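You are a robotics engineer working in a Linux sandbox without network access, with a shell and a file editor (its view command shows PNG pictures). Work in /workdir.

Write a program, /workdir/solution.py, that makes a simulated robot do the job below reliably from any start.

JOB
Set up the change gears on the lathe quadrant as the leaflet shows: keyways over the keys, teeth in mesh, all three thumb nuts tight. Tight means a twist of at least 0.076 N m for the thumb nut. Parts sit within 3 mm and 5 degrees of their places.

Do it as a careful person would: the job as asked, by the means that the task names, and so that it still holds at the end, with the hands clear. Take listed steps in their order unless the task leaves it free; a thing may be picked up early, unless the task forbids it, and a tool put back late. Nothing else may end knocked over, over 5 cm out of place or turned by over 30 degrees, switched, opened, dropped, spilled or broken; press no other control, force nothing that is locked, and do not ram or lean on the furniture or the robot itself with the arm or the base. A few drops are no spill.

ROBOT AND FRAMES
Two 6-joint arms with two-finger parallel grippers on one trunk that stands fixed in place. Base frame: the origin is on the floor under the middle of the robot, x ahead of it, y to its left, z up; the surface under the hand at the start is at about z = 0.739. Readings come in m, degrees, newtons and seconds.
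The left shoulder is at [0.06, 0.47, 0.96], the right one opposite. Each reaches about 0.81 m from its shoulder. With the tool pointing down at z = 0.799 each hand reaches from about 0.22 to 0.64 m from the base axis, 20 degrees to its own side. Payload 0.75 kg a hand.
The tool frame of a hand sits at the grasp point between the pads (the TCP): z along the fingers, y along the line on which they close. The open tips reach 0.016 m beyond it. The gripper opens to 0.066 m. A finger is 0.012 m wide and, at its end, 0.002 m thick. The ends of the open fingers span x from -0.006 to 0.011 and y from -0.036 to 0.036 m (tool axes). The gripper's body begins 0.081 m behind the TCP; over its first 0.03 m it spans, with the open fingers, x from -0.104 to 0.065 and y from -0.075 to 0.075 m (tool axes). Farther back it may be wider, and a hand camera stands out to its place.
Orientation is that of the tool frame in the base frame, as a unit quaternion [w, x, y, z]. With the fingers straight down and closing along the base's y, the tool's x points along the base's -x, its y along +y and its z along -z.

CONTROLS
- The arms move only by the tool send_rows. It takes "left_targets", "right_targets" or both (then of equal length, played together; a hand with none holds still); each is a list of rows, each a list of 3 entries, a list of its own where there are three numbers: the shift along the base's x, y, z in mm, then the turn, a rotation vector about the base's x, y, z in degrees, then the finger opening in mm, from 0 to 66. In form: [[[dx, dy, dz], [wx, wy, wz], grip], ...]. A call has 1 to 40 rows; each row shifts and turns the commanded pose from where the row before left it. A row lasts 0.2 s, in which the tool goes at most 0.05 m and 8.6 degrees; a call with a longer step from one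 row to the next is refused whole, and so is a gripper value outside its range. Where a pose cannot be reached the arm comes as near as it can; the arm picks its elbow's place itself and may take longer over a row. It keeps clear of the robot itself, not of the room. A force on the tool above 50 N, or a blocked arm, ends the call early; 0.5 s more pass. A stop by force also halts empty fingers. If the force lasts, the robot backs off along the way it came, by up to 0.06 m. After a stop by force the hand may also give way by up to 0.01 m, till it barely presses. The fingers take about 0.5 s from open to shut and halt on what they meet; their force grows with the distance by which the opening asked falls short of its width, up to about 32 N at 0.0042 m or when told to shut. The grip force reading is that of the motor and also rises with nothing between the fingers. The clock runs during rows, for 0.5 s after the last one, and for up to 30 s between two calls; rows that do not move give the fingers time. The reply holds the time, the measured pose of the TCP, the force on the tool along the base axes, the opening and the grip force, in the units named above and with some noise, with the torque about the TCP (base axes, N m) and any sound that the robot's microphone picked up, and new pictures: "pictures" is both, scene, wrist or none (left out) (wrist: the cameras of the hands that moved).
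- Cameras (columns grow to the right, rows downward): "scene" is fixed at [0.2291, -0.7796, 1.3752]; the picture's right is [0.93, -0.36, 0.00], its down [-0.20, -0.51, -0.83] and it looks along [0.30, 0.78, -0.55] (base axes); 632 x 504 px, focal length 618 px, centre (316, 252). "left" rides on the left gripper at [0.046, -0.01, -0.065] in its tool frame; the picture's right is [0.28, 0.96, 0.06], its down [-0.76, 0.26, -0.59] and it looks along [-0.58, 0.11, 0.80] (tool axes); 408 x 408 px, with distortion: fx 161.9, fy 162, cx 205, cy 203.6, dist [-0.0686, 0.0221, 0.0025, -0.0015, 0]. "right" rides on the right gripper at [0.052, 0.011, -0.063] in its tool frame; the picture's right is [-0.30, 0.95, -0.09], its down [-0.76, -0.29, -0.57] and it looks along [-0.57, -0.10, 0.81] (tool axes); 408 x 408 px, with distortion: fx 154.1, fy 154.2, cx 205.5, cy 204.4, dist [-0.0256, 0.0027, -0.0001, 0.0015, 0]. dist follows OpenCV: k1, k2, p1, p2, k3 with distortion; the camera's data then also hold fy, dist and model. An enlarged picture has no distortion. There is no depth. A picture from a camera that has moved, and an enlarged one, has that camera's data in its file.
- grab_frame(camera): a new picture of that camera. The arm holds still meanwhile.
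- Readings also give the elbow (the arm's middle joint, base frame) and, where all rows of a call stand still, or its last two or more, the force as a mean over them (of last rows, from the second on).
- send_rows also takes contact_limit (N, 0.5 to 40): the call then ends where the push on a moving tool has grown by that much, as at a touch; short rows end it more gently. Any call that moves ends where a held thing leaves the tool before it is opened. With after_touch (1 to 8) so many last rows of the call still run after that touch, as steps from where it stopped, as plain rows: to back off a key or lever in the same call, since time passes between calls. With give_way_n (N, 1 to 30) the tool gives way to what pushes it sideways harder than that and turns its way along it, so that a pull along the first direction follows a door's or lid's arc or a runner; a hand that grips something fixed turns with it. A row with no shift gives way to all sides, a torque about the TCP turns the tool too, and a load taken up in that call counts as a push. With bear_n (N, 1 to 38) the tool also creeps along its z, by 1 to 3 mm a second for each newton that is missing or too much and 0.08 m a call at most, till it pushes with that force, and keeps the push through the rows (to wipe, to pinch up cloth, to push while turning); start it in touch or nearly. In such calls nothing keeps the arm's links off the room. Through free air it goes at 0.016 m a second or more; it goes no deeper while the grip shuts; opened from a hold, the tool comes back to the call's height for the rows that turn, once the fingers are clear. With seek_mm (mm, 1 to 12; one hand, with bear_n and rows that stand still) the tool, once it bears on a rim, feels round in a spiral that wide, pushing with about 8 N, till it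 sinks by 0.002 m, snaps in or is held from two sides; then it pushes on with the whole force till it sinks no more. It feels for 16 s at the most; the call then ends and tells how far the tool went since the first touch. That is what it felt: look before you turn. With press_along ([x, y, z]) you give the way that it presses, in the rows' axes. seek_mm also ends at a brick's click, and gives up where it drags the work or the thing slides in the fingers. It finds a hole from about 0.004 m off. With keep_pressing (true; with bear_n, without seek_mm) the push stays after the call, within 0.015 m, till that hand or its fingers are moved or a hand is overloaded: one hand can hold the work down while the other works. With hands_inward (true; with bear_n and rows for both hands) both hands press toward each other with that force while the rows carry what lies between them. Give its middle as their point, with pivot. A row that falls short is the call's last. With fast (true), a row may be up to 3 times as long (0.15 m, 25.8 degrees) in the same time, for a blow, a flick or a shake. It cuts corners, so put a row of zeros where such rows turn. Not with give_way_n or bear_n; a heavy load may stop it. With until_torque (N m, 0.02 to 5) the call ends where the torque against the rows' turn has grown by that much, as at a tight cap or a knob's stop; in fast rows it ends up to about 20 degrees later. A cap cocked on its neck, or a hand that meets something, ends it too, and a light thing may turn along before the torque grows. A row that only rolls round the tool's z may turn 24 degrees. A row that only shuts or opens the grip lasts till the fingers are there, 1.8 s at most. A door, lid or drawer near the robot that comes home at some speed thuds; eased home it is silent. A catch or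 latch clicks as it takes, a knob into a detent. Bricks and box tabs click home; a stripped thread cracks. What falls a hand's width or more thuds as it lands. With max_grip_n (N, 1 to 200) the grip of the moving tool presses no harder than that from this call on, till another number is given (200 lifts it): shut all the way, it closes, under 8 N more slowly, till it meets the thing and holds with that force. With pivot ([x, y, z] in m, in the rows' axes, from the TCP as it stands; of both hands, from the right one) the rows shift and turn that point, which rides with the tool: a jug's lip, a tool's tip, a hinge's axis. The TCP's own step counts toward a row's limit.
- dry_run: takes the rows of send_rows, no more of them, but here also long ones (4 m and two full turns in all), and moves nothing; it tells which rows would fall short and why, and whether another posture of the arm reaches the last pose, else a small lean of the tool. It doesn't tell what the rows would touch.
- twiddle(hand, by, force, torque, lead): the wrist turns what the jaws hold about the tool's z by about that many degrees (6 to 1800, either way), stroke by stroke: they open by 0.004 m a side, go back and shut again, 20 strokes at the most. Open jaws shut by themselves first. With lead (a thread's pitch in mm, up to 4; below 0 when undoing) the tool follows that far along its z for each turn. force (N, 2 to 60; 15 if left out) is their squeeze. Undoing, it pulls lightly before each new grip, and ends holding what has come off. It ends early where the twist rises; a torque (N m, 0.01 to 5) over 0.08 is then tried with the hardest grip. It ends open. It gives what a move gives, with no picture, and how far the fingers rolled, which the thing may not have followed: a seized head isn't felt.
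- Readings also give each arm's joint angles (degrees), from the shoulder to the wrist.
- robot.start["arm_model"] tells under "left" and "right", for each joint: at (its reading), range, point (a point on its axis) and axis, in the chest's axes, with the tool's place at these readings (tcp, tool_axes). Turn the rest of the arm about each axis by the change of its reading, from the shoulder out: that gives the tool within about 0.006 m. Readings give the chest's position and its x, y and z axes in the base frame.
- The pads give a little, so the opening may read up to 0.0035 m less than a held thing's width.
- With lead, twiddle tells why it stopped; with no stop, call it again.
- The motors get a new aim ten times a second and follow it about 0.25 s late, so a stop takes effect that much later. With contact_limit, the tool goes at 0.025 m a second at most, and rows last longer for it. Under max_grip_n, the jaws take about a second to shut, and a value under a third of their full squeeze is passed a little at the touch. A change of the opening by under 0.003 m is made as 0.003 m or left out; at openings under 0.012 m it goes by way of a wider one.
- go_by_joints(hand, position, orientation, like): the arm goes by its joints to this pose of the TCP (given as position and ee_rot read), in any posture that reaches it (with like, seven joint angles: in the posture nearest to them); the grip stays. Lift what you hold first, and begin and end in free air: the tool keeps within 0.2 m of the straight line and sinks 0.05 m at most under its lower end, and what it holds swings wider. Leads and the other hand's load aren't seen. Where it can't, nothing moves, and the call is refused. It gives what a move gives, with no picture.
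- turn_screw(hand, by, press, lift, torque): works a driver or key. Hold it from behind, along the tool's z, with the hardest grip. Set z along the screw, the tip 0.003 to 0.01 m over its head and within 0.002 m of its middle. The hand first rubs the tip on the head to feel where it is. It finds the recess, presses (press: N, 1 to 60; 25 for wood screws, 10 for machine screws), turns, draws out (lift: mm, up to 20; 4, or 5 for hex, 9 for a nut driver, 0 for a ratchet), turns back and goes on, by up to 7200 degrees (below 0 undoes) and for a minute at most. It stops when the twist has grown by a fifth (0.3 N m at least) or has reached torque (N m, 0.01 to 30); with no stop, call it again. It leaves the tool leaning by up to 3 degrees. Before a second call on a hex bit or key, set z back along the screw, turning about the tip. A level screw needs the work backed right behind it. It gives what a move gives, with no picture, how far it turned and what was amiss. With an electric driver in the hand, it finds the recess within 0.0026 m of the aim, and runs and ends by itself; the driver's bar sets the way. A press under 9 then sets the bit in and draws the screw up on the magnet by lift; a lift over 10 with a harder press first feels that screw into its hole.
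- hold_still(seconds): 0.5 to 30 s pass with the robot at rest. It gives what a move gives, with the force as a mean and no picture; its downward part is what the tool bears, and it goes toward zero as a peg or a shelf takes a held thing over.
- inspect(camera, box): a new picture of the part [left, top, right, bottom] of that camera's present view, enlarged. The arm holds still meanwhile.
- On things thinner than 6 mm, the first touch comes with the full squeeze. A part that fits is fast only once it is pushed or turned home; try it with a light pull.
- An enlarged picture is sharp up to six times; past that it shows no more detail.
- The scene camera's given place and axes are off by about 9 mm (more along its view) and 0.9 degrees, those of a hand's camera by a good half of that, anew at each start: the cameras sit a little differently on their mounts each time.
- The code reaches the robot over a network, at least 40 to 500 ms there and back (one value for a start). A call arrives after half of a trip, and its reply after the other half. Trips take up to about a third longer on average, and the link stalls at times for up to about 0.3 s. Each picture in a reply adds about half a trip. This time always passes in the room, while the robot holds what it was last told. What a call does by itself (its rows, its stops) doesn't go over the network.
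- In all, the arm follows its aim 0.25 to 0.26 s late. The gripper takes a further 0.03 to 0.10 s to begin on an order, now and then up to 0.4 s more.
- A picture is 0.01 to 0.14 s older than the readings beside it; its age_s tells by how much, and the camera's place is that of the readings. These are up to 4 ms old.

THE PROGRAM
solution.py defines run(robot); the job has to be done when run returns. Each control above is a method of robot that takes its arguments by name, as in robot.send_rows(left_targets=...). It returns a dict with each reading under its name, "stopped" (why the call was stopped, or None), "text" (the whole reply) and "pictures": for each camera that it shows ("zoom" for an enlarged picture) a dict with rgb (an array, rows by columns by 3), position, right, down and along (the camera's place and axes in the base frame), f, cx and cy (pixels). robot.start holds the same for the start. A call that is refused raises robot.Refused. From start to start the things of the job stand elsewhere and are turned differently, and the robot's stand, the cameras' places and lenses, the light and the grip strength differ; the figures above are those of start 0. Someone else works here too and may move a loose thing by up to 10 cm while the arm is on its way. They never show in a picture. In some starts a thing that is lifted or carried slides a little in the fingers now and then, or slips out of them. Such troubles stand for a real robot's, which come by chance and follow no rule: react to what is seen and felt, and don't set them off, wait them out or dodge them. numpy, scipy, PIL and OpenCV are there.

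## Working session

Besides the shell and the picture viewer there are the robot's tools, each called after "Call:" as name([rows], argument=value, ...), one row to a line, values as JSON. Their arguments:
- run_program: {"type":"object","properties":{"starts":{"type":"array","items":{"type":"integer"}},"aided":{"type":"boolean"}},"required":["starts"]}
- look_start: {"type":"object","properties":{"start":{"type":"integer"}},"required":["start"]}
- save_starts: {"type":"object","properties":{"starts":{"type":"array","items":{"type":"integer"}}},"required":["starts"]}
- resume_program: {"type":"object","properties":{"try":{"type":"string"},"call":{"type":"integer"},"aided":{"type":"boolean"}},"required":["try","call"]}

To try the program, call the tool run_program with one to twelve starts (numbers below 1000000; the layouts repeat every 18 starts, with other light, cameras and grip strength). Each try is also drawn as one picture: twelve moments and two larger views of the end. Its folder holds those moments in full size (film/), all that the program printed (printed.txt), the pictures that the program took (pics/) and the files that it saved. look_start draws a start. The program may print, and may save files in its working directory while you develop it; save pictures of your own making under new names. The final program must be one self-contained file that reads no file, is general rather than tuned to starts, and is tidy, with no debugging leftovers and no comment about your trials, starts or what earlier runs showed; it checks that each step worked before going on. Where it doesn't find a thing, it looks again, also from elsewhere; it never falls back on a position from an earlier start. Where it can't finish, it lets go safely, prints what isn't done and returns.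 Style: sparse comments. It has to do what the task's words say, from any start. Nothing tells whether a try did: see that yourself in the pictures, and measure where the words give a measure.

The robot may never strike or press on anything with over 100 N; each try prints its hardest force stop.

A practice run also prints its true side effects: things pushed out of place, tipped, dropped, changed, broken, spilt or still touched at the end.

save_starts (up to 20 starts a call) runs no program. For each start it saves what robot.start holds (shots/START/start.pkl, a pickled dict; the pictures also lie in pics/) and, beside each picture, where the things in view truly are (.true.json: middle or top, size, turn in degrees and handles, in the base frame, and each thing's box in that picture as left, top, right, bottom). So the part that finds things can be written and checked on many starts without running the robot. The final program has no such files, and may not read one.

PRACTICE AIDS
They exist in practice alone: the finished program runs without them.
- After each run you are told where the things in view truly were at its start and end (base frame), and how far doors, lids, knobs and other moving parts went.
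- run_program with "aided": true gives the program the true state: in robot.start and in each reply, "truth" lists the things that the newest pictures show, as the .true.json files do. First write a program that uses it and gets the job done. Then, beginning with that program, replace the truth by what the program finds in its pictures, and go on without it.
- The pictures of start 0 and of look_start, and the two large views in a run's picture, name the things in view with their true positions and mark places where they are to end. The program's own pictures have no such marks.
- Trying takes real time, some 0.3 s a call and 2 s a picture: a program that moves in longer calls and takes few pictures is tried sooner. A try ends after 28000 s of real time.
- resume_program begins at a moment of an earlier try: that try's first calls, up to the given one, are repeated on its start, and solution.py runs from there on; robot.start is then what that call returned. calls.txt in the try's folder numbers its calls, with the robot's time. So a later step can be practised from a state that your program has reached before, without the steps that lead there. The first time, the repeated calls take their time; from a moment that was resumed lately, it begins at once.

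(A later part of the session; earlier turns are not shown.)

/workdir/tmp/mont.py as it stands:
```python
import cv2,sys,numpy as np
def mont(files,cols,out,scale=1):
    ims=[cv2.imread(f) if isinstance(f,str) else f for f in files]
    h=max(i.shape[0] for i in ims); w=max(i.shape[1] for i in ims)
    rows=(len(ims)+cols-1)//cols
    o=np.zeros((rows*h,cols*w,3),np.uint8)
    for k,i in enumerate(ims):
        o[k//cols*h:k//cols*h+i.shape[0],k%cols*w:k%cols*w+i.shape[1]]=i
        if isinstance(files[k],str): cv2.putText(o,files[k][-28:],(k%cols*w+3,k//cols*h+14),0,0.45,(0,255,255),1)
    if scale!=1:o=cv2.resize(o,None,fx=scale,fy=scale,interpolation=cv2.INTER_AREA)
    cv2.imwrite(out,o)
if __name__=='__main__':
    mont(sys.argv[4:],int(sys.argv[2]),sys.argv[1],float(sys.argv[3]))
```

Call:
run_program(starts=[0], aided=true)

```text
start 0: the program ran to its end; ended at 434 s after 423 calls; force stops 0; side effects: none; picture: runs/007_start0/film.png
truly, at the start (base frame, m): lathe quadrant middle [0.55, 0.023, 0.765], turned -81.0 degrees; keyed bush middle [0.62, 0.425, 0.763], turned -94.0 degrees; keyed bush middle [0.436, 0.304, 0.763], turned 60.0 degrees; keyed bush middle [0.465, 0.25, 0.763], turned 175.0 degrees; small steel gear middle [0.619, -0.295, 0.764], turned -100.0 degrees; large iron gear middle [0.626, -0.396, 0.764], turned 123.0 degrees; small brass gear middle [0.617, 0.378, 0.764], turned -93.0 degrees; large fibre gear middle [0.617, 0.278, 0.764], turned -58.0 degrees; gear spacer middle [0.537, 0.328, 0.764], turned 180.0 degrees; gear spacer middle [0.542, -0.351, 0.764], turned -176.0 degrees; thumb nut middle [0.462, -0.278, 0.758], turned -136.0 degrees; thumb nut middle [0.627, -0.218, 0.746], turned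 -31.0 degrees; thumb nut middle [0.471, -0.201, 0.746], turned -59.0 degrees; gear parts board middle [0.547, 0.328, 0.751], turned -90.0 degrees; gear parts board middle [0.552, -0.35, 0.751], turned -86.0 degrees
truly, at the end (base frame, m): lathe quadrant middle [0.55, 0.023, 0.765], turned -81.0 degrees; keyed bush middle [0.62, 0.425, 0.763], turned -94.0 degrees; keyed bush middle [0.436, 0.304, 0.763], turned 60.0 degrees; keyed bush middle [0.465, 0.25, 0.763], turned 175.0 degrees; small steel gear middle [0.619, -0.296, 0.764], turned -101.0 degrees; large iron gear middle [0.626, -0.396, 0.764], turned 123.0 degrees; small brass gear middle [0.617, 0.378, 0.764], turned -93.0 degrees; large fibre gear middle [0.617, 0.278, 0.764], turned -58.0 degrees; gear spacer middle [0.537, 0.328, 0.764], turned 180.0 degrees; gear spacer middle [0.542, -0.351, 0.764], turned -176.0 degrees; thumb nut middle [0.462, -0.278, 0.758], turned -136.0 degrees; thumb nut middle [0.627, -0.218, 0.746], turned -31.0 degrees; thumb nut middle [0.471, -0.201, 0.746], turned -59.0 degrees; brown postal box left front ear middle [0.277, -0.762, 0.74], turned to 0.0 degrees (shut 90.0, open 0.0); brown postal box left side middle [0.369, -0.757, 0.74], turned to 0.0 degrees (shut 90.0, open 0.0); gear parts board middle [0.552, -0.35, 0.751], turned -86.0 degrees
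truly, parts that move: brown postal box left back ear turns from 90 (shut) to 0 (open) degrees: 0 at the start, 0 to 0 on the way, 0 at the end; brown postal box left side turns from 90 (shut) to 0 (open) degrees: 0 at the start, 0 to 0 on the way, 0 at the end; brown postal box left lid wing turns from 90 (shut) to 0 (open) degrees: 0 at the start, 0 to 0 on the way, 0 at the end; brown postal box left front ear turns from 90 (shut) to 0 (open) degrees: 0 at the start, 0 to 0 on the way, 0 at the end
```

```bash
cd /workdir; d=$(ls -d runs/* | tail -1); echo $d; ls -la $d; grep -v None $d/out.txt | head; cat > tmp/ld.py <<'EOF'
import pickle,numpy as np,cv2,sys
sys.path.insert(0,'/workdir/tmp')
from mont import mont
def load(d):
    L=pickle.load(open(d+'/log.pkl','rb')); out=[]; last=None
    for i,(n,k,r) in enumerate(L):
        if 'left_position' in r: last=r
        if n=='inspect': out.append(dict(i=i,cam=k['camera'],box=k['box'],pic=r['pictures']['zoom'],rd=last))
    return L,out
def bgr(v,lab=True):
    im=np.ascontiguousarray(v['pic']['rgb'][:,:,::-1])
    if lab: cv2.putText(im,str(v['i']),(3,14),0,0.5,(0,255,255),1)
    return im
EOF
python3 -c "
import sys; sys.path.insert(0,'tmp')
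from ld import *
L,V=load('$d')
z=[v for v in V if v['box'][2]-v['box'][0]<130]
print(len(V),[(v['i'],v['box'][2]-v['box'][0]) for v in z])
mont([bgr(v) for v in z][-24:],6,'tmp/a.png',0.75)
"
```

```text
runs/007_start0
total 125540
drwxr-xr-x 4 agent agent      4096 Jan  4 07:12 .
drwxr-xr-x 7 agent agent      4096 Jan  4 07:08 ..
-rw-r--r-- 1 agent agent      8584 Jan  1  1970 calls.txt
drwxr-xr-x 2 agent agent      4096 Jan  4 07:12 film
-rw-r--r-- 1 agent agent   1162023 Jan  1  1970 film.png
-rw-r--r-- 1 agent agent 127303075 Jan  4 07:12 log.pkl
-rw-r--r-- 1 agent agent     27054 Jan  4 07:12 out.txt
drwxr-xr-x 2 agent agent     20480 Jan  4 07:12 pics
-rw-r--r-- 1 agent agent         0 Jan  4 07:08 printed.txt
-rw-r--r-- 1 agent agent      4380 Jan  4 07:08 solution.py
248 [(4, 114), (7, 111), (10, 109), (13, 120), (16, 121), (22, 123), (31, 126), (46, 126), (49, 118), (52, 128), (55, 106), (58, 110), (61, 114), (79, 124), (178, 56), (181, 63), (184, 58), (187, 58), (190, 55), (193, 60), (196, 84), (199, 97), (202, 97), (205, 111), (208, 63), (211, 66), (215, 109), (218, 107), (221, 110), (224, 104), (227, 105), (230, 113), (233, 114), (236, 123), (239, 114), (242, 119), (254, 127), (257, 106), (260, 109), (263, 116), (266, 120), (269, 95), (284, 122), (287, 118), (290, 100), (389, 75), (392, 85), (395, 93), (398, 103), (401, 58), (404, 60), (407, 55), (410, 57), (413, 54), (416, 61), (419, 55), (422, 57)]
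```

View /workdir/tmp/a.png

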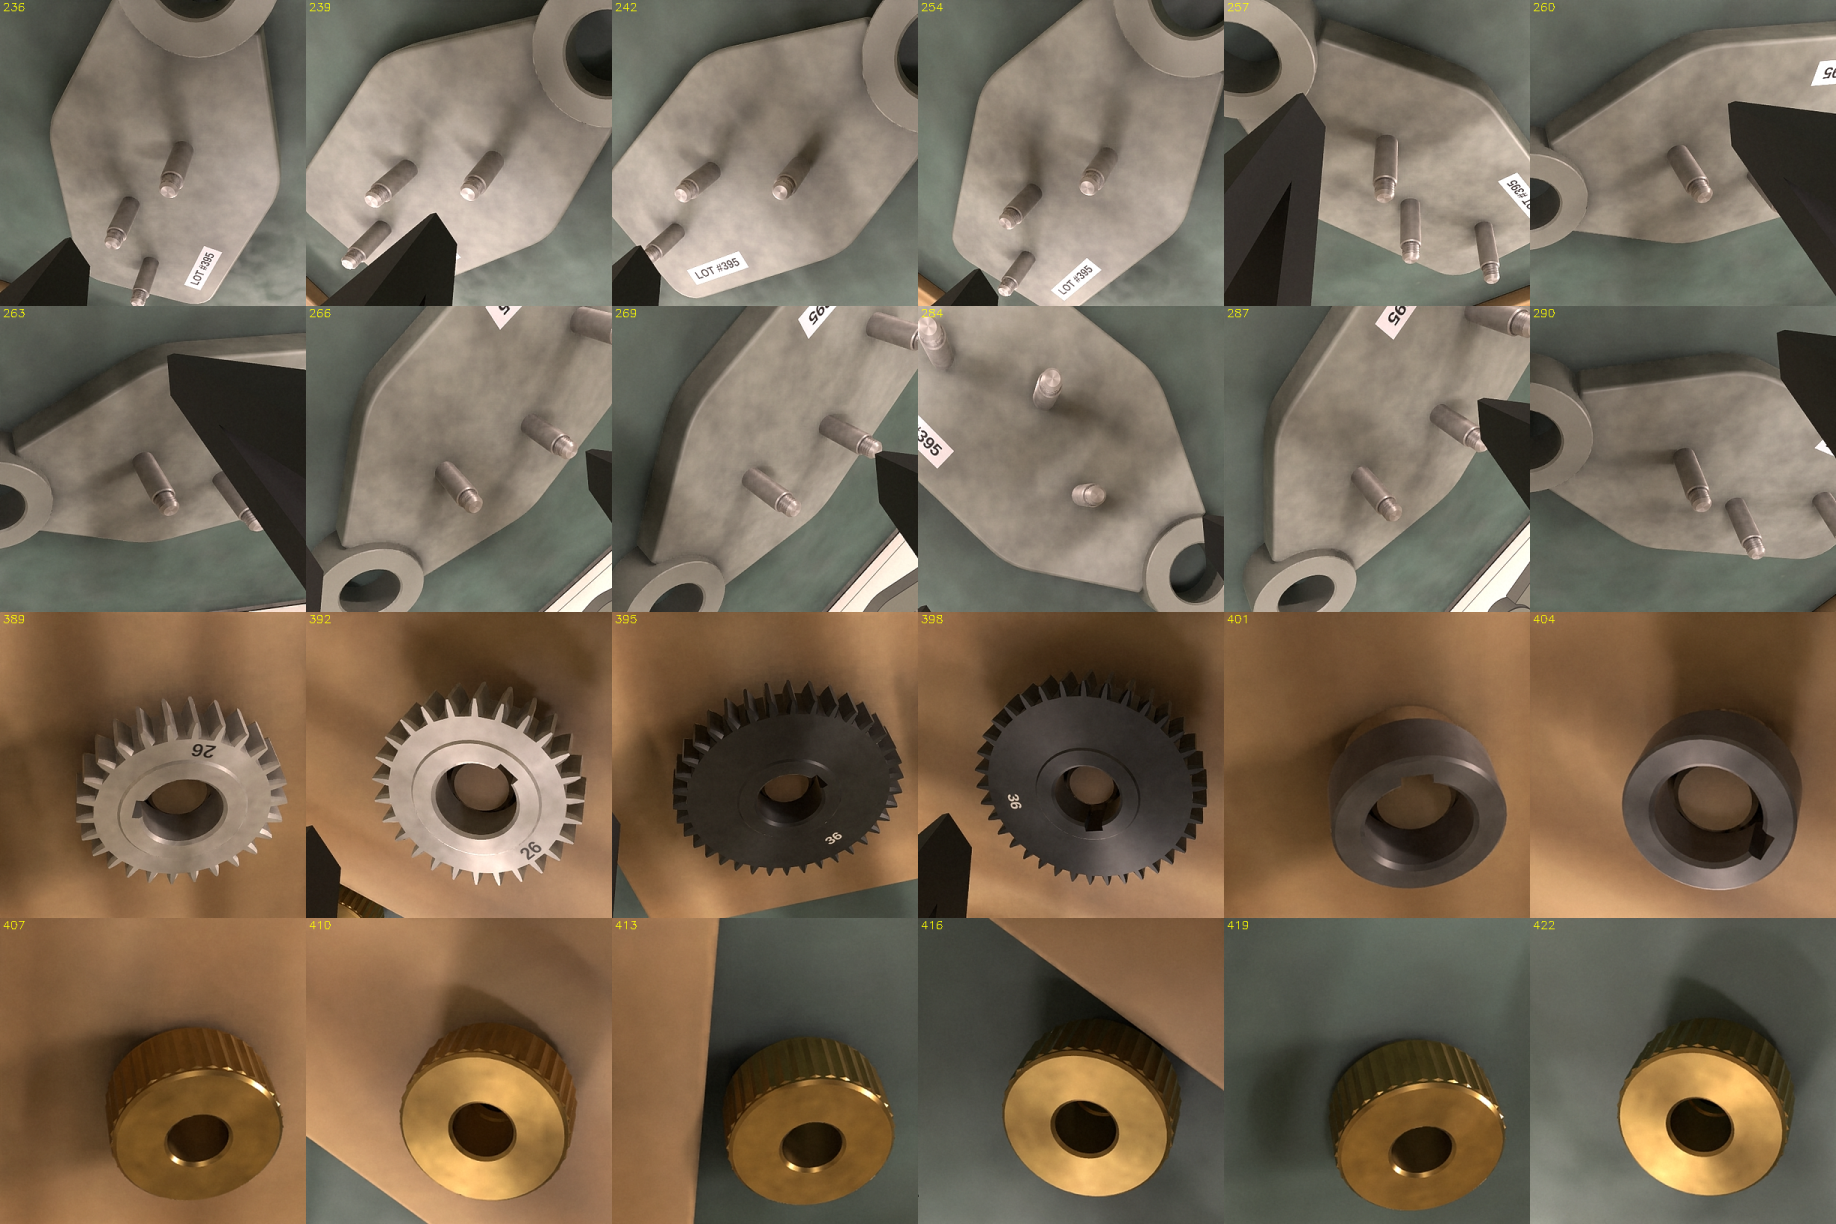

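```bash
cd /workdir; python3 -c "
import sys; sys.path.insert(0,'tmp')
from ld import *
L,V=load('runs/007_start0')
import pickle
for v in V: v['rd']={k:x for k,x in v['rd'].items() if k not in('pictures','text')}
z=[v for v in V if 177<v['i']<206]+[v for v in V if v['box']==[124,100,284,260]][0:5:2]+[v for v in V if v['box']==[124,100,284,260]][6:9:2]
mont([bgr(v) for v in z],5,'tmp/a.png',0.85)
for v in V: v['pic']['rgb']=cv2.imencode('.jpg',v['pic']['rgb'],[1,97,cv2.IMWRITE_JPEG_SAMPLING_FACTOR,cv2.IMWRITE_JPEG_SAMPLING_FACTOR_444])[1]
pickle.dump((L[0][2],V),open('tmp/d007.pkl','wb'))
"; ls -la tmp/d007.pkl; df -h . | tail -1
```

```text
-rw-r--r-- 1 agent agent 20186929 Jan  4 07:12 tmp/d007.pkl
/dev/vda        252G  1.7G   80G   3% /
```

View /workdir/tmp/a.png

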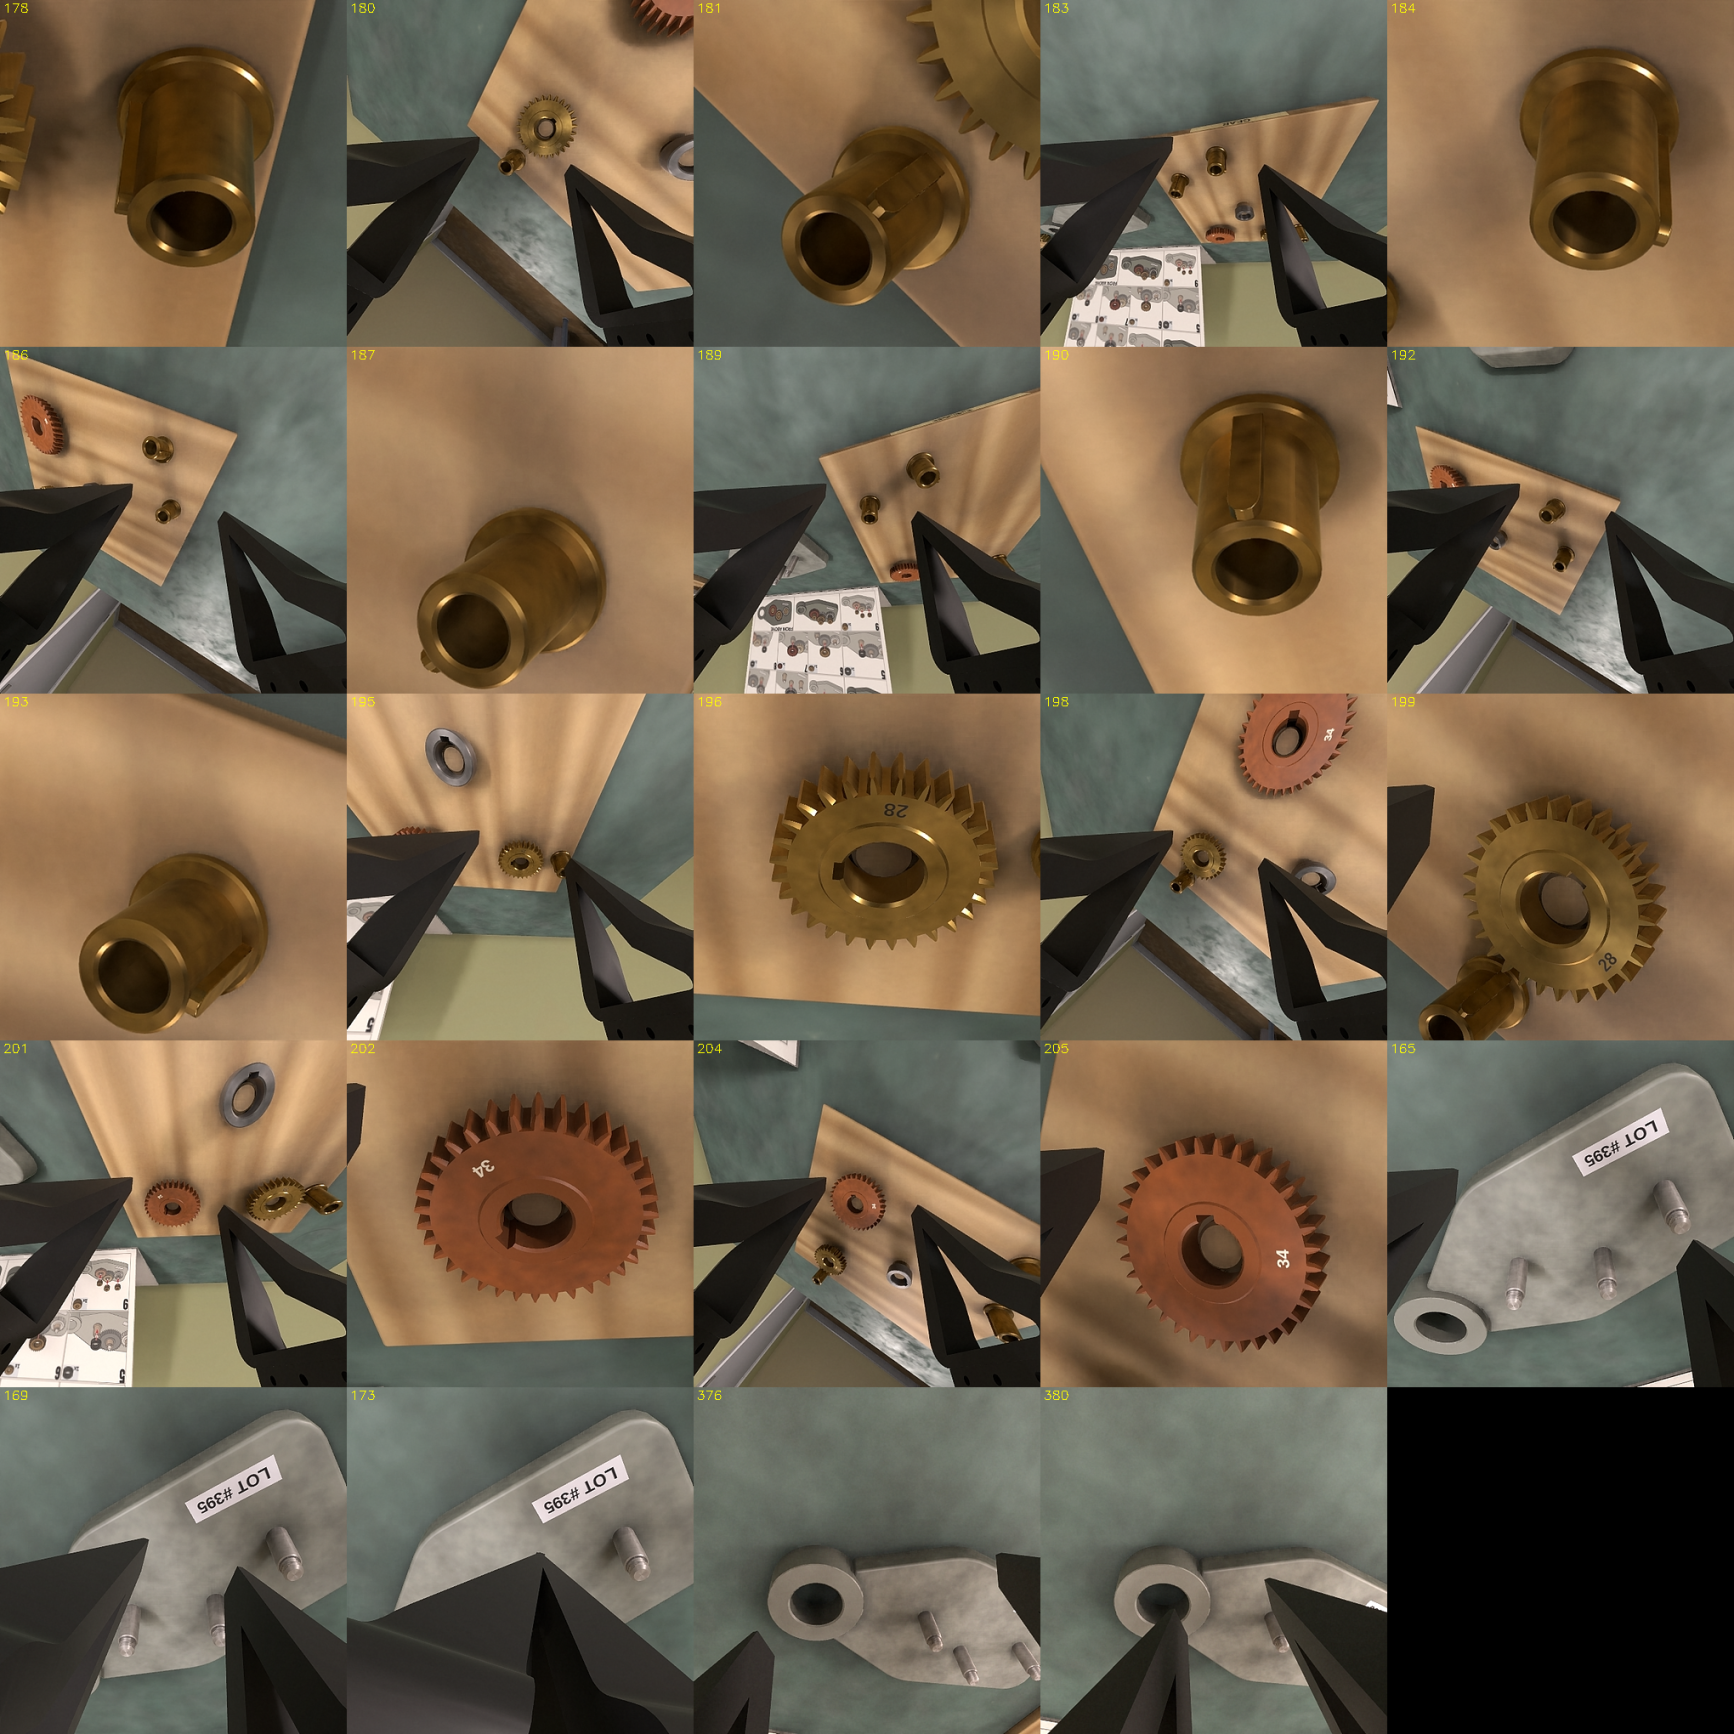

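```bash
cd /workdir; mkdir -p src; cat > src/a_geom.py <<'EOF'
"""Sets up the change gears on the lathe quadrant. Lengths are in mm, angles in degrees."""
import itertools

import cv2
import numpy as np
from numpy.linalg import inv, norm
from scipy.spatial import ConvexHull
from scipy.spatial.transform import Rotation

X, Y, Z = np.eye(3)


# ---------------------------------------------------------------- geometry

def rot(v):
    return Rotation.from_rotvec(np.radians(v)).as_matrix()


def rotvec(R):
    return np.degrees(Rotation.from_matrix(R[:3, :3]).as_rotvec())


def pose(p=(0, 0, 0), R=np.eye(3)):
    T = np.eye(4)
    T[:3, :3], T[:3, 3] = R[:3, :3], p
    return T


def spin(a):
    return pose(R=rot(a * Z))


def apply(T, P):
    return np.asarray(P) @ T[:3, :3].T + T[:3, 3]


def nudge(T, d):
    """T shifted by d[:3] and turned about its own origin by d[3:], in the parent's axes."""
    return pose(T[:3, 3] + d[:3], rot(d[3:6]) @ T[:3, :3])


def offset(T, base):
    return np.r_[T[:3, 3] - base[:3, 3], rotvec(T[:3, :3] @ base[:3, :3].T)]


def unit(v):
    return v / np.maximum(norm(v, axis=-1, keepdims=True), 1e-9)


def wrap(a, period=360.0):
    return (a + period / 2) % period - period / 2


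def heading(v):
    return np.degrees(np.arctan2(v[1], v[0]))


def angle(a, b):
    return np.degrees(np.arctan2(norm(np.cross(a, b)), np.dot(a, b)))


def align(a, b):
    return rot(unit(np.cross(a, b)) * angle(a, b))
EOF
cat > dev/fit0.py <<'EOF'
import sys,pickle
sys.path[:0]=['/workdir/src','/workdir/tmp']
from a_geom import *
from mont import mont
def circle(r,z,c=(0,0),n=None):
    n=n or int(max(24,r*4)); a=(np.arange(n)+.5)*2*np.pi/n; s,k=np.sin(a),np.cos(a)
    return np.c_[c[0]+r*k,c[1]+r*s,z+0*a,-s,k,0*a]
def line(a,b,n):
    a,b=np.array(a,float),np.array(b,float); t=(np.arange(n)+.5)[:,None]/n
    return np.c_[a+t*(b-a),np.tile(unit(b-a),(n,1))]
def flanks(eye,r,z0,z1,n,c=(0,0)):
    d=eye[:2]-c; a=np.arctan2(d[1],d[0]); b=np.arccos(min(r/norm(d),1))
    return np.vstack([line([c[0]+r*np.cos(t),c[1]+r*np.sin(t),z0],[c[0]+r*np.cos(t),c[1]+r*np.sin(t),z1],n) for t in(a-b,a+b)])
def behind_ring(P,eye,ri,ro,z0,z1,c=(0,0)):
    D=eye-P; dz=np.where(abs(D[:,2])<1e-9,1e-9,D[:,2])
    t=np.sort([(z0-P[:,2])/dz,(z1-P[:,2])/dz],0).clip(0,1)
    p=P[:,:2]-c; d=D[:,:2]
    tm=np.clip(-(p*d).sum(1)/((d*d).sum(1)+1e-9),t[0],t[1])
    r=[norm(p+d*u[:,None],axis=1) for u in(t[0],t[1],tm)]
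    return (t[1]>t[0])&(r[2]<ro)&(np.maximum(r[0],r[1])>ri)
class V:
    def __init__(s,v):
        p=v['pic']; s.i=v['i']; s.cam=v['cam']; s.rd=v['rd']; s.box=v['box']; s.jpg=p['rgb']
        s.f=p['f']; s.c=np.array([p['cx'],p['cy']])-.5
        s.T=pose(np.array(p['position'])*1000,Rotation.from_matrix(np.array([p['right'],p['down'],p['along']]).T).as_matrix())
    @property
    def rgb(s): return cv2.imdecode(s.jpg,1) if s.jpg.ndim<3 else s.jpg
    def lab(s,sig=.7):
        L=np.log(cv2.GaussianBlur(s.rgb.astype(np.float32),(0,0),sig)+20)
        return L@np.float32([[.3,.55,.15],[1.2,-1.2,0],[.4,.4,-.8]]).T
    def uv(s,P): return s.f*P[...,:2]/P[...,2:]+s.c
def proj(v,T,E):
    P=apply(T,E[:,:3]); u=v.uv(P); t=unit(v.uv(P+.01*E[:,3:6]@T[:3,:3].T)-u)
    return P,u,np.c_[-t[:,1],t[:,0]]
def match(lab,u,n,L,dark=None):
    k=np.arange(-L-1.5,L+1.6,.5); g=(u[:,None]+n[:,None]*k[None,:,None]).astype(np.float32)
    t=np.c_[n[:,1],-n[:,0]][:,None].astype(np.float32)
    pr=sum(cv2.remap(lab,g+t*j,None,cv2.INTER_LINEAR,borderMode=cv2.BORDER_REPLICATE) for j in(-1.5,0,1.5))/3
    m=norm(pr[:,2:]-pr[:,:-2],axis=2); a,b,c=m[:,:-2],m[:,1:-1],m[:,2:]
    pk=(b>=a)&(b>c); pos=k[2:-2]+.25*(a-c)/np.minimum(a-2*b+c,-1e-9)
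    st=pk*b*b/(b*b+.04**2); pos=np.where(pk,pos,0)
    sc=st*np.exp(-.5*(pos/(L*.6))**2); j=sc.argmax(1); r=np.arange(len(u))
    w=st[r,j]*((u>3)&(u<np.array(lab.shape[1::-1])-4)).all(1)
    return pos[r,j],w
def fitpose(v,T,model,Ls,lab=None,prior=None,mask=None):
    lab=v.lab() if lab is None else lab; T0=T
    for L in Ls:
        E,vis=model(inv(T)[:3,3]); idx=np.flatnonzero(vis); P,u,n=proj(v,T,E[idx]); d,w=match(lab,u,n,L)
        if mask is not None:
            q=u.round().astype(int).clip(0,407); w=w*~mask[q[:,1],q[:,0]]
        G=np.c_[n*v.f/P[:,2:],-(n*(u-v.c)).sum(1)/P[:,2]]; J=np.c_[G,np.radians(np.cross(P-T[:3,3],G))]
        x=np.zeros(6); Pi=np.diag(1/np.array(prior or [10,10,10,3,3,3.])**2)*max(L/3,1)**2
        for it in range(5):
            r=d-J@x; W=w/(1+(r/max(L/3,.4))**2)**2
            x=np.linalg.solve(J.T@(J*W[:,None])+Pi,J.T@(W*d)-Pi@offset(T,T0))
        T=nudge(T,x)
    return T,(idx,u+n*d[:,None],n,w),(w*(abs(r)<.8)).sum()/max(1,(w>0).sum())
def shift_search(v,T,model,R,lab,mask=None):
    E,vis=model(inv(T)[:3,3]); P,u,n=proj(v,T,E[vis])
    l=cv2.GaussianBlur(lab,(0,0),1.5); gx=cv2.Sobel(l,-1,1,0)/8; gy=cv2.Sobel(l,-1,0,1)/8; m2=(gx*gx+gy*gy).sum(2)
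    maps=[]
    for a in np.arange(8)*np.pi/8:
        q=((gx*np.cos(a)+gy*np.sin(a))**2).sum(2); q=(q/(m2+1e-9))**3*m2/(m2+.03**2)
        if mask is not None:q[mask]=.1
        maps.append(np.pad(q,2*R))
    S=np.zeros((2*R+1,2*R+1))
    for (x,y),k in zip(u.round().astype(int),np.round(np.arctan2(n[:,1],n[:,0])*8/np.pi).astype(int)%8):
        if -R<=x<lab.shape[1]+R and -R<=y<lab.shape[0]+R: S+=maps[k][y+R:y+3*R+1,x+R:x+3*R+1]
    y,x=np.unravel_index(S.argmax(),S.shape); o=T[:3,3]
    return pose(R=align(o,o+np.r_[x-R,y-R,0]*o[2]/v.f))@T,S.max()/len(u)
def draw(v,T,model,z=2,crop=None):
    im=cv2.resize(np.ascontiguousarray(v.rgb[:,:,::-1]),None,fx=z,fy=z,interpolation=cv2.INTER_CUBIC)
    im=(255*(im/255.)**.7).astype(np.uint8)
    E,vis=model(inv(T)[:3,3]); P,u,n=proj(v,T,E[vis])
    for q in u: cv2.circle(im,tuple((((q+.5)*z-.5)*16).astype(int).tolist()),12,(255,255,0),-1,cv2.LINE_AA,4)
    cv2.putText(im,str(v.i),(3,14),0,.5,(0,255,255),1)
    return im
def outline(q,inset=0):
    C=np.array([[q['x2'],q['y2']],[q['x1'],q['y1']],[q['x0'],q['y0']],[q['x0'],-q['y0']],[q['x1'],-q['y1']],[q['x2'],-q['y2']]])
    out=[]; last=C[0]
    for i,r,n,m in ((1,q['r1'],20,4),(2,q['r0'],32,7),(3,q['r0'],22,7),(4,q['r1'],32,4)):
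        a,b=unit(C[i]-C[i-1]),unit(C[i+1]-C[i]); t=np.arccos(a@b); d=r*np.tan(t/2); c=C[i]-a*d+r*np.array([-a[1],a[0]])
        out.append(line([*last,0],[*(C[i]-a*d),0],n)); h=np.arctan2(a[1],a[0])+t*(np.arange(m)+.5)/m
        out.append(np.c_[c[0]+r*np.sin(h),c[1]-r*np.cos(h),0*h,np.cos(h),np.sin(h),0*h]); last=C[i]+b*d
    out.append(line([*last,0],[*C[5],0],20)); return np.vstack(out)
def quad(q):
    O=outline(q); N=np.c_[O[:,4],-O[:,3],O[:,5]]; S=[(q['ax'],q['ay']),(q['bx'],q['by']),(q['cx'],q['cy'])]; B=(q['bossx'],0)
    def m(eye):
        D=eye-O[:,:3]; dn=(D*N).sum(1); near=dn>0; fr=q['fil']
        cz=np.where(near,fr,q['h']-fr); v=unit(np.c_[dn+fr,eye[2]-cz])
        sil=O.copy(); sil[:,:3]+=N*(fr*(v[:,1:]-1)); sil[:,2]=cz-fr*v[:,0]
        E=[sil,circle(q['bossr']-q['bch'],q['bh'],B,72),circle(q['holer'],q['bh'],B,48),circle(q['holer2'],q['bh2'],B,48),flanks(eye,q['bossr'],q['h'],q['bh']-1,3,B)]
        for c in S:
            E+=[flanks(eye,q['sr'],q['h']+1,q['sh']-1,12,c),flanks(eye,q['tr'],q['sh']+3,q['th']-2,3,c),circle(q['sr'],q['h'],c,16),circle(q['tipr'],q['th'],c,12),circle(q['sr']-.1,q['sh'],c,16)]
        E=np.vstack(E); P=E[:,:3]
        hid=behind_ring(P,eye,q['holer2']+.3,q['bossr']-.3,0,min(q['bh2'],q['bh']-1.2),B)
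        for c in S: hid|=behind_ring(P,eye,-1,q['sr']-.3,q['h'],q['sh']-.3,c)|behind_ring(P,eye,-1,q['tr']-.3,q['h'],q['th']-1.5,c)
        return E,~hid
    return m
EOF
cat > dev/fitq.py <<'EOF'
from fit0 import *
from scipy.optimize import least_squares
st,VV=pickle.load(open('/workdir/tmp/d007.pkl','rb'))
VV=[V(v) for v in VV if v['i']<166 or 213<v['i']<377]
q=dict(x0=-111,y0=44,x1=0,y1=58,x2=66,y2=27,r0=14,r1=20,h=14,fil=1.2,ax=-76,ay=-1.4,bx=-32.2,by=13.5,cx=9,cy=-8.2,bossx=82,bossr=29,bch=.8,bh=24,holer=16.4,holer2=15.2,bh2=22.8,sr=5,sh=38,tr=4,th=49.3,tipr=2.6)
s=1.055
TQ=pose([550,23,739],rot(-81*Z))
for v in VV:
    T=inv(v.T)@TQ; T[:3,3]/=s; lab=v.lab()
    v.mask=cv2.dilate(cv2.morphologyEx((v.rgb.max(2)<58).astype(np.uint8),cv2.MORPH_OPEN,np.ones((3,3))),np.ones((7,7)))>0
    T,_=shift_search(v,T,quad(q),int(v.f*.1),lab,v.mask); k=v.f/200
    v.Q,v.m,v.sc=fitpose(v,T,quad(q),[6*k,5*k,4*k,3*k,2*k,2*k,2],lab,mask=v.mask)
print(np.round([v.sc for v in VV],2))
def bundle(VV,q,mk,keys,rounds=4,Ls=(3,2),sig=3.,pp=None):
    q0=dict(q)
    for rd in range(rounds):
        H=np.eye(len(keys))/sig**2; g=np.array([q0[k]-q[k] for k in keys])/sig**2; M=mk(q); Ms=[mk({**q,k:q[k]+.01}) for k in keys]; rs=[]
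        for v in VV:
            v.Q,(idx,tu,n,w),v.sc=fitpose(v,v.Q,M,Ls,mask=getattr(v,'mask',None)); eye=inv(v.Q)[:3,3]
            def res(M,T): return ((tu-v.uv(apply(T,M(eye)[0][idx,:3])))*n).sum(1)
            r=res(M,v.Q); A=np.array([(r-res(m,v.Q))/.01 for m in Ms]).T; B=np.array([(r-res(M,nudge(v.Q,e*.01)))/.01 for e in np.eye(6)]).T
            W=(w/(1+(r/(Ls[-1]*.4))**2)**2)[:,None]; K=A.T@(W*B)@inv(B.T@(W*B)+1e-3*np.eye(6))
            H+=A.T@(W*A)-K@B.T@(W*A); g+=A.T@(W[:,0]*r)-K@B.T@(W[:,0]*r)
        dx=np.linalg.solve(H,g)
        for k,d in zip(keys,dx): q[k]+=d
        print(round(np.mean([v.sc for v in VV]),3),end=' ')
    print({k:round(float(x),2) for k,x in q.items()})
sel=[v for v in VV if v.i<80 or 213<v.i<291]
bundle(sel,q,quad,[k for k in q if k not in('x0','bossx','h')],4,(5,4))
bundle(sel,q,quad,[k for k in q if k not in('x0','bossx')],8)
for v in VV: v.Q,v.m,v.sc=fitpose(v,v.Q,quad(q),[4,3,2,1.5,1.5],mask=v.mask)
print(np.round([v.sc for v in VV],2))
pickle.dump((q,[(v.i,v.cam,v.T,v.Q,v.sc,v.rd,v.f) for v in VV]),open('/workdir/tmp/qposes.pkl','wb'))
mont([draw(v,v.Q,quad(q),1.5) for v in VV if v.i in(4,31,165,257,266,376)],3,'/workdir/tmp/a.png')
EOF
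cd dev; time python3 fitq.py
```

```text
[0.54 0.41 0.38 0.38 0.54 0.41 0.42 0.36 0.61 0.25 0.68 0.34 0.61 0.44
 0.43 0.28 0.4  0.32 0.32 0.46 0.4  0.4  0.44 0.39 0.65 0.5  0.24 0.19
 0.64 0.44 0.53 0.38 0.5  0.37 0.62 0.41 0.61 0.4  0.35 0.3  0.44 0.3
 0.63 0.53 0.65 0.5  0.61 0.4  0.43 0.38 0.5  0.37 0.57 0.5  0.5  0.5
 0.53 0.49 0.5  0.48 0.48 0.48 0.53 0.47 0.5  0.57 0.49 0.5  0.44 0.5
 0.49 0.49 0.49 0.48 0.49 0.48 0.51 0.52 0.49 0.5  0.49 0.51 0.49 0.46
 0.5  0.49 0.5  0.48 0.47 0.54 0.54 0.47 0.48 0.5  0.38 0.51 0.56 0.64
 0.53 0.54 0.56 0.51 0.55 0.62 0.45 0.7  0.49 0.69 0.45 0.71 0.53 0.76
 0.45 0.8  0.54 0.71 0.42 0.39 0.48 0.36 0.5  0.77 0.47 0.55 0.36 0.58
 0.52 0.69 0.49 0.31 0.32 0.63 0.47 0.45 0.44 0.31 0.29 0.67 0.42 0.48
 0.37 0.72 0.44 0.46 0.25 0.65 0.52 0.63 0.52 0.55 0.68 0.68 0.68 0.68
 0.66 0.56 0.55 0.56 0.55 0.66 0.65 0.66 0.67 0.65 0.66 0.65 0.54 0.68
 0.64 0.54 0.54 0.66 0.52 0.66 0.68 0.55 0.54 0.68 0.53 0.66 0.67 0.65
 0.68 0.56 0.53 0.52 0.54 0.49 0.56 0.58]
0.482 0.528 0.561 0.603 {'x0': -111.0, 'y0': 43.87, 'x1': 1.33, 'y1': 58.02, 'x2': 66.43, 'y2': 26.99, 'r0': 18.22, 'r1': 39.06, 'h': 14.0, 'fil': 0.65, 'ax': -76.37, 'ay': -1.59, 'bx': -32.36, 'by': 14.24, 'cx': 8.84, 'cy': -7.84, 'bossx': 82.0, 'bossr': 28.92, 'bch': 0.01, 'bh': 21.45, 'holer': 15.96, 'holer2': 15.83, 'bh2': 20.85, 'sr': 4.86, 'sh': 37.84, 'tr': 3.9, 'th': 48.11, 'tipr': 2.67}
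0.637 0.65 0.66 0.669 0.675 0.681 0.684 0.688 {'x0': -111.0, 'y0': 44.08, 'x1': 1.56, 'y1': 58.23, 'x2': 66.49, 'y2': 26.85, 'r0': 18.61, 'r1': 42.08, 'h': 17.84, 'fil': 2.15, 'ax': -76.41, 'ay': -1.88, 'bx': -32.53, 'by': 14.12, 'cx': 8.68, 'cy': -7.83, 'bossx': 82.0, 'bossr': 29.03, 'bch': -0.07, 'bh': 23.36, 'holer': 15.82, 'holer2': 15.93, 'bh2': 22.84, 'sr': 4.99, 'sh': 41.28, 'tr': 4.01, 'th': 50.25, 'tipr': 2.72}
[0.72 0.7  0.59 0.68 0.78 0.73 0.48 0.69 0.73 0.29 0.76 0.57 0.8  0.75
 0.82 0.73 0.79 0.78 0.45 0.76 0.86 0.78 0.79 0.71 0.86 0.82 0.31 0.24
 0.72 0.43 0.81 0.69 0.81 0.71 0.68 0.72 0.69 0.72 0.52 0.72 0.83 0.72
 0.72 0.76 0.82 0.79 0.87 0.78 0.74 0.71 0.74 0.69 0.57 0.6  0.6  0.63
 0.56 0.74 0.79 0.72 0.71 0.72 0.78 0.58 0.56 0.61 0.56 0.55 0.56 0.54
 0.56 0.77 0.76 0.55 0.76 0.59 0.65 0.56 0.78 0.78 0.78 0.58 0.67 0.59
 0.79 0.77 0.59 0.57 0.56 0.58 0.56 0.54 0.76 0.54 0.4  0.52 0.72 0.69
 0.8  0.7  0.6  0.53 0.62 0.76 0.56 0.79 0.65 0.8  0.75 0.82 0.64 0.88
 0.81 0.9  0.83 0.82 0.63 0.82 0.64 0.82 0.71 0.88 0.79 0.76 0.39 0.51
 0.79 0.84 0.78 0.35 0.29 0.77 0.78 0.8  0.54 0.32 0.4  0.8  0.76 0.82
 0.76 0.84 0.78 0.82 0.76 0.75 0.79 0.75 0.55 0.55 0.78 0.78 0.78 0.75
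 0.76 0.59 0.54 0.55 0.5  0.74 0.75 0.76 0.77 0.74 0.74 0.74 0.55 0.75
 0.76 0.54 0.76 0.77 0.5  0.73 0.75 0.55 0.53 0.74 0.48 0.76 0.76 0.75
 0.77 0.57 0.55 0.49 0.73 0.44 0.6  0.81]
real	1m42.575s
user	1m39.416s
sys	0m3.211s
```

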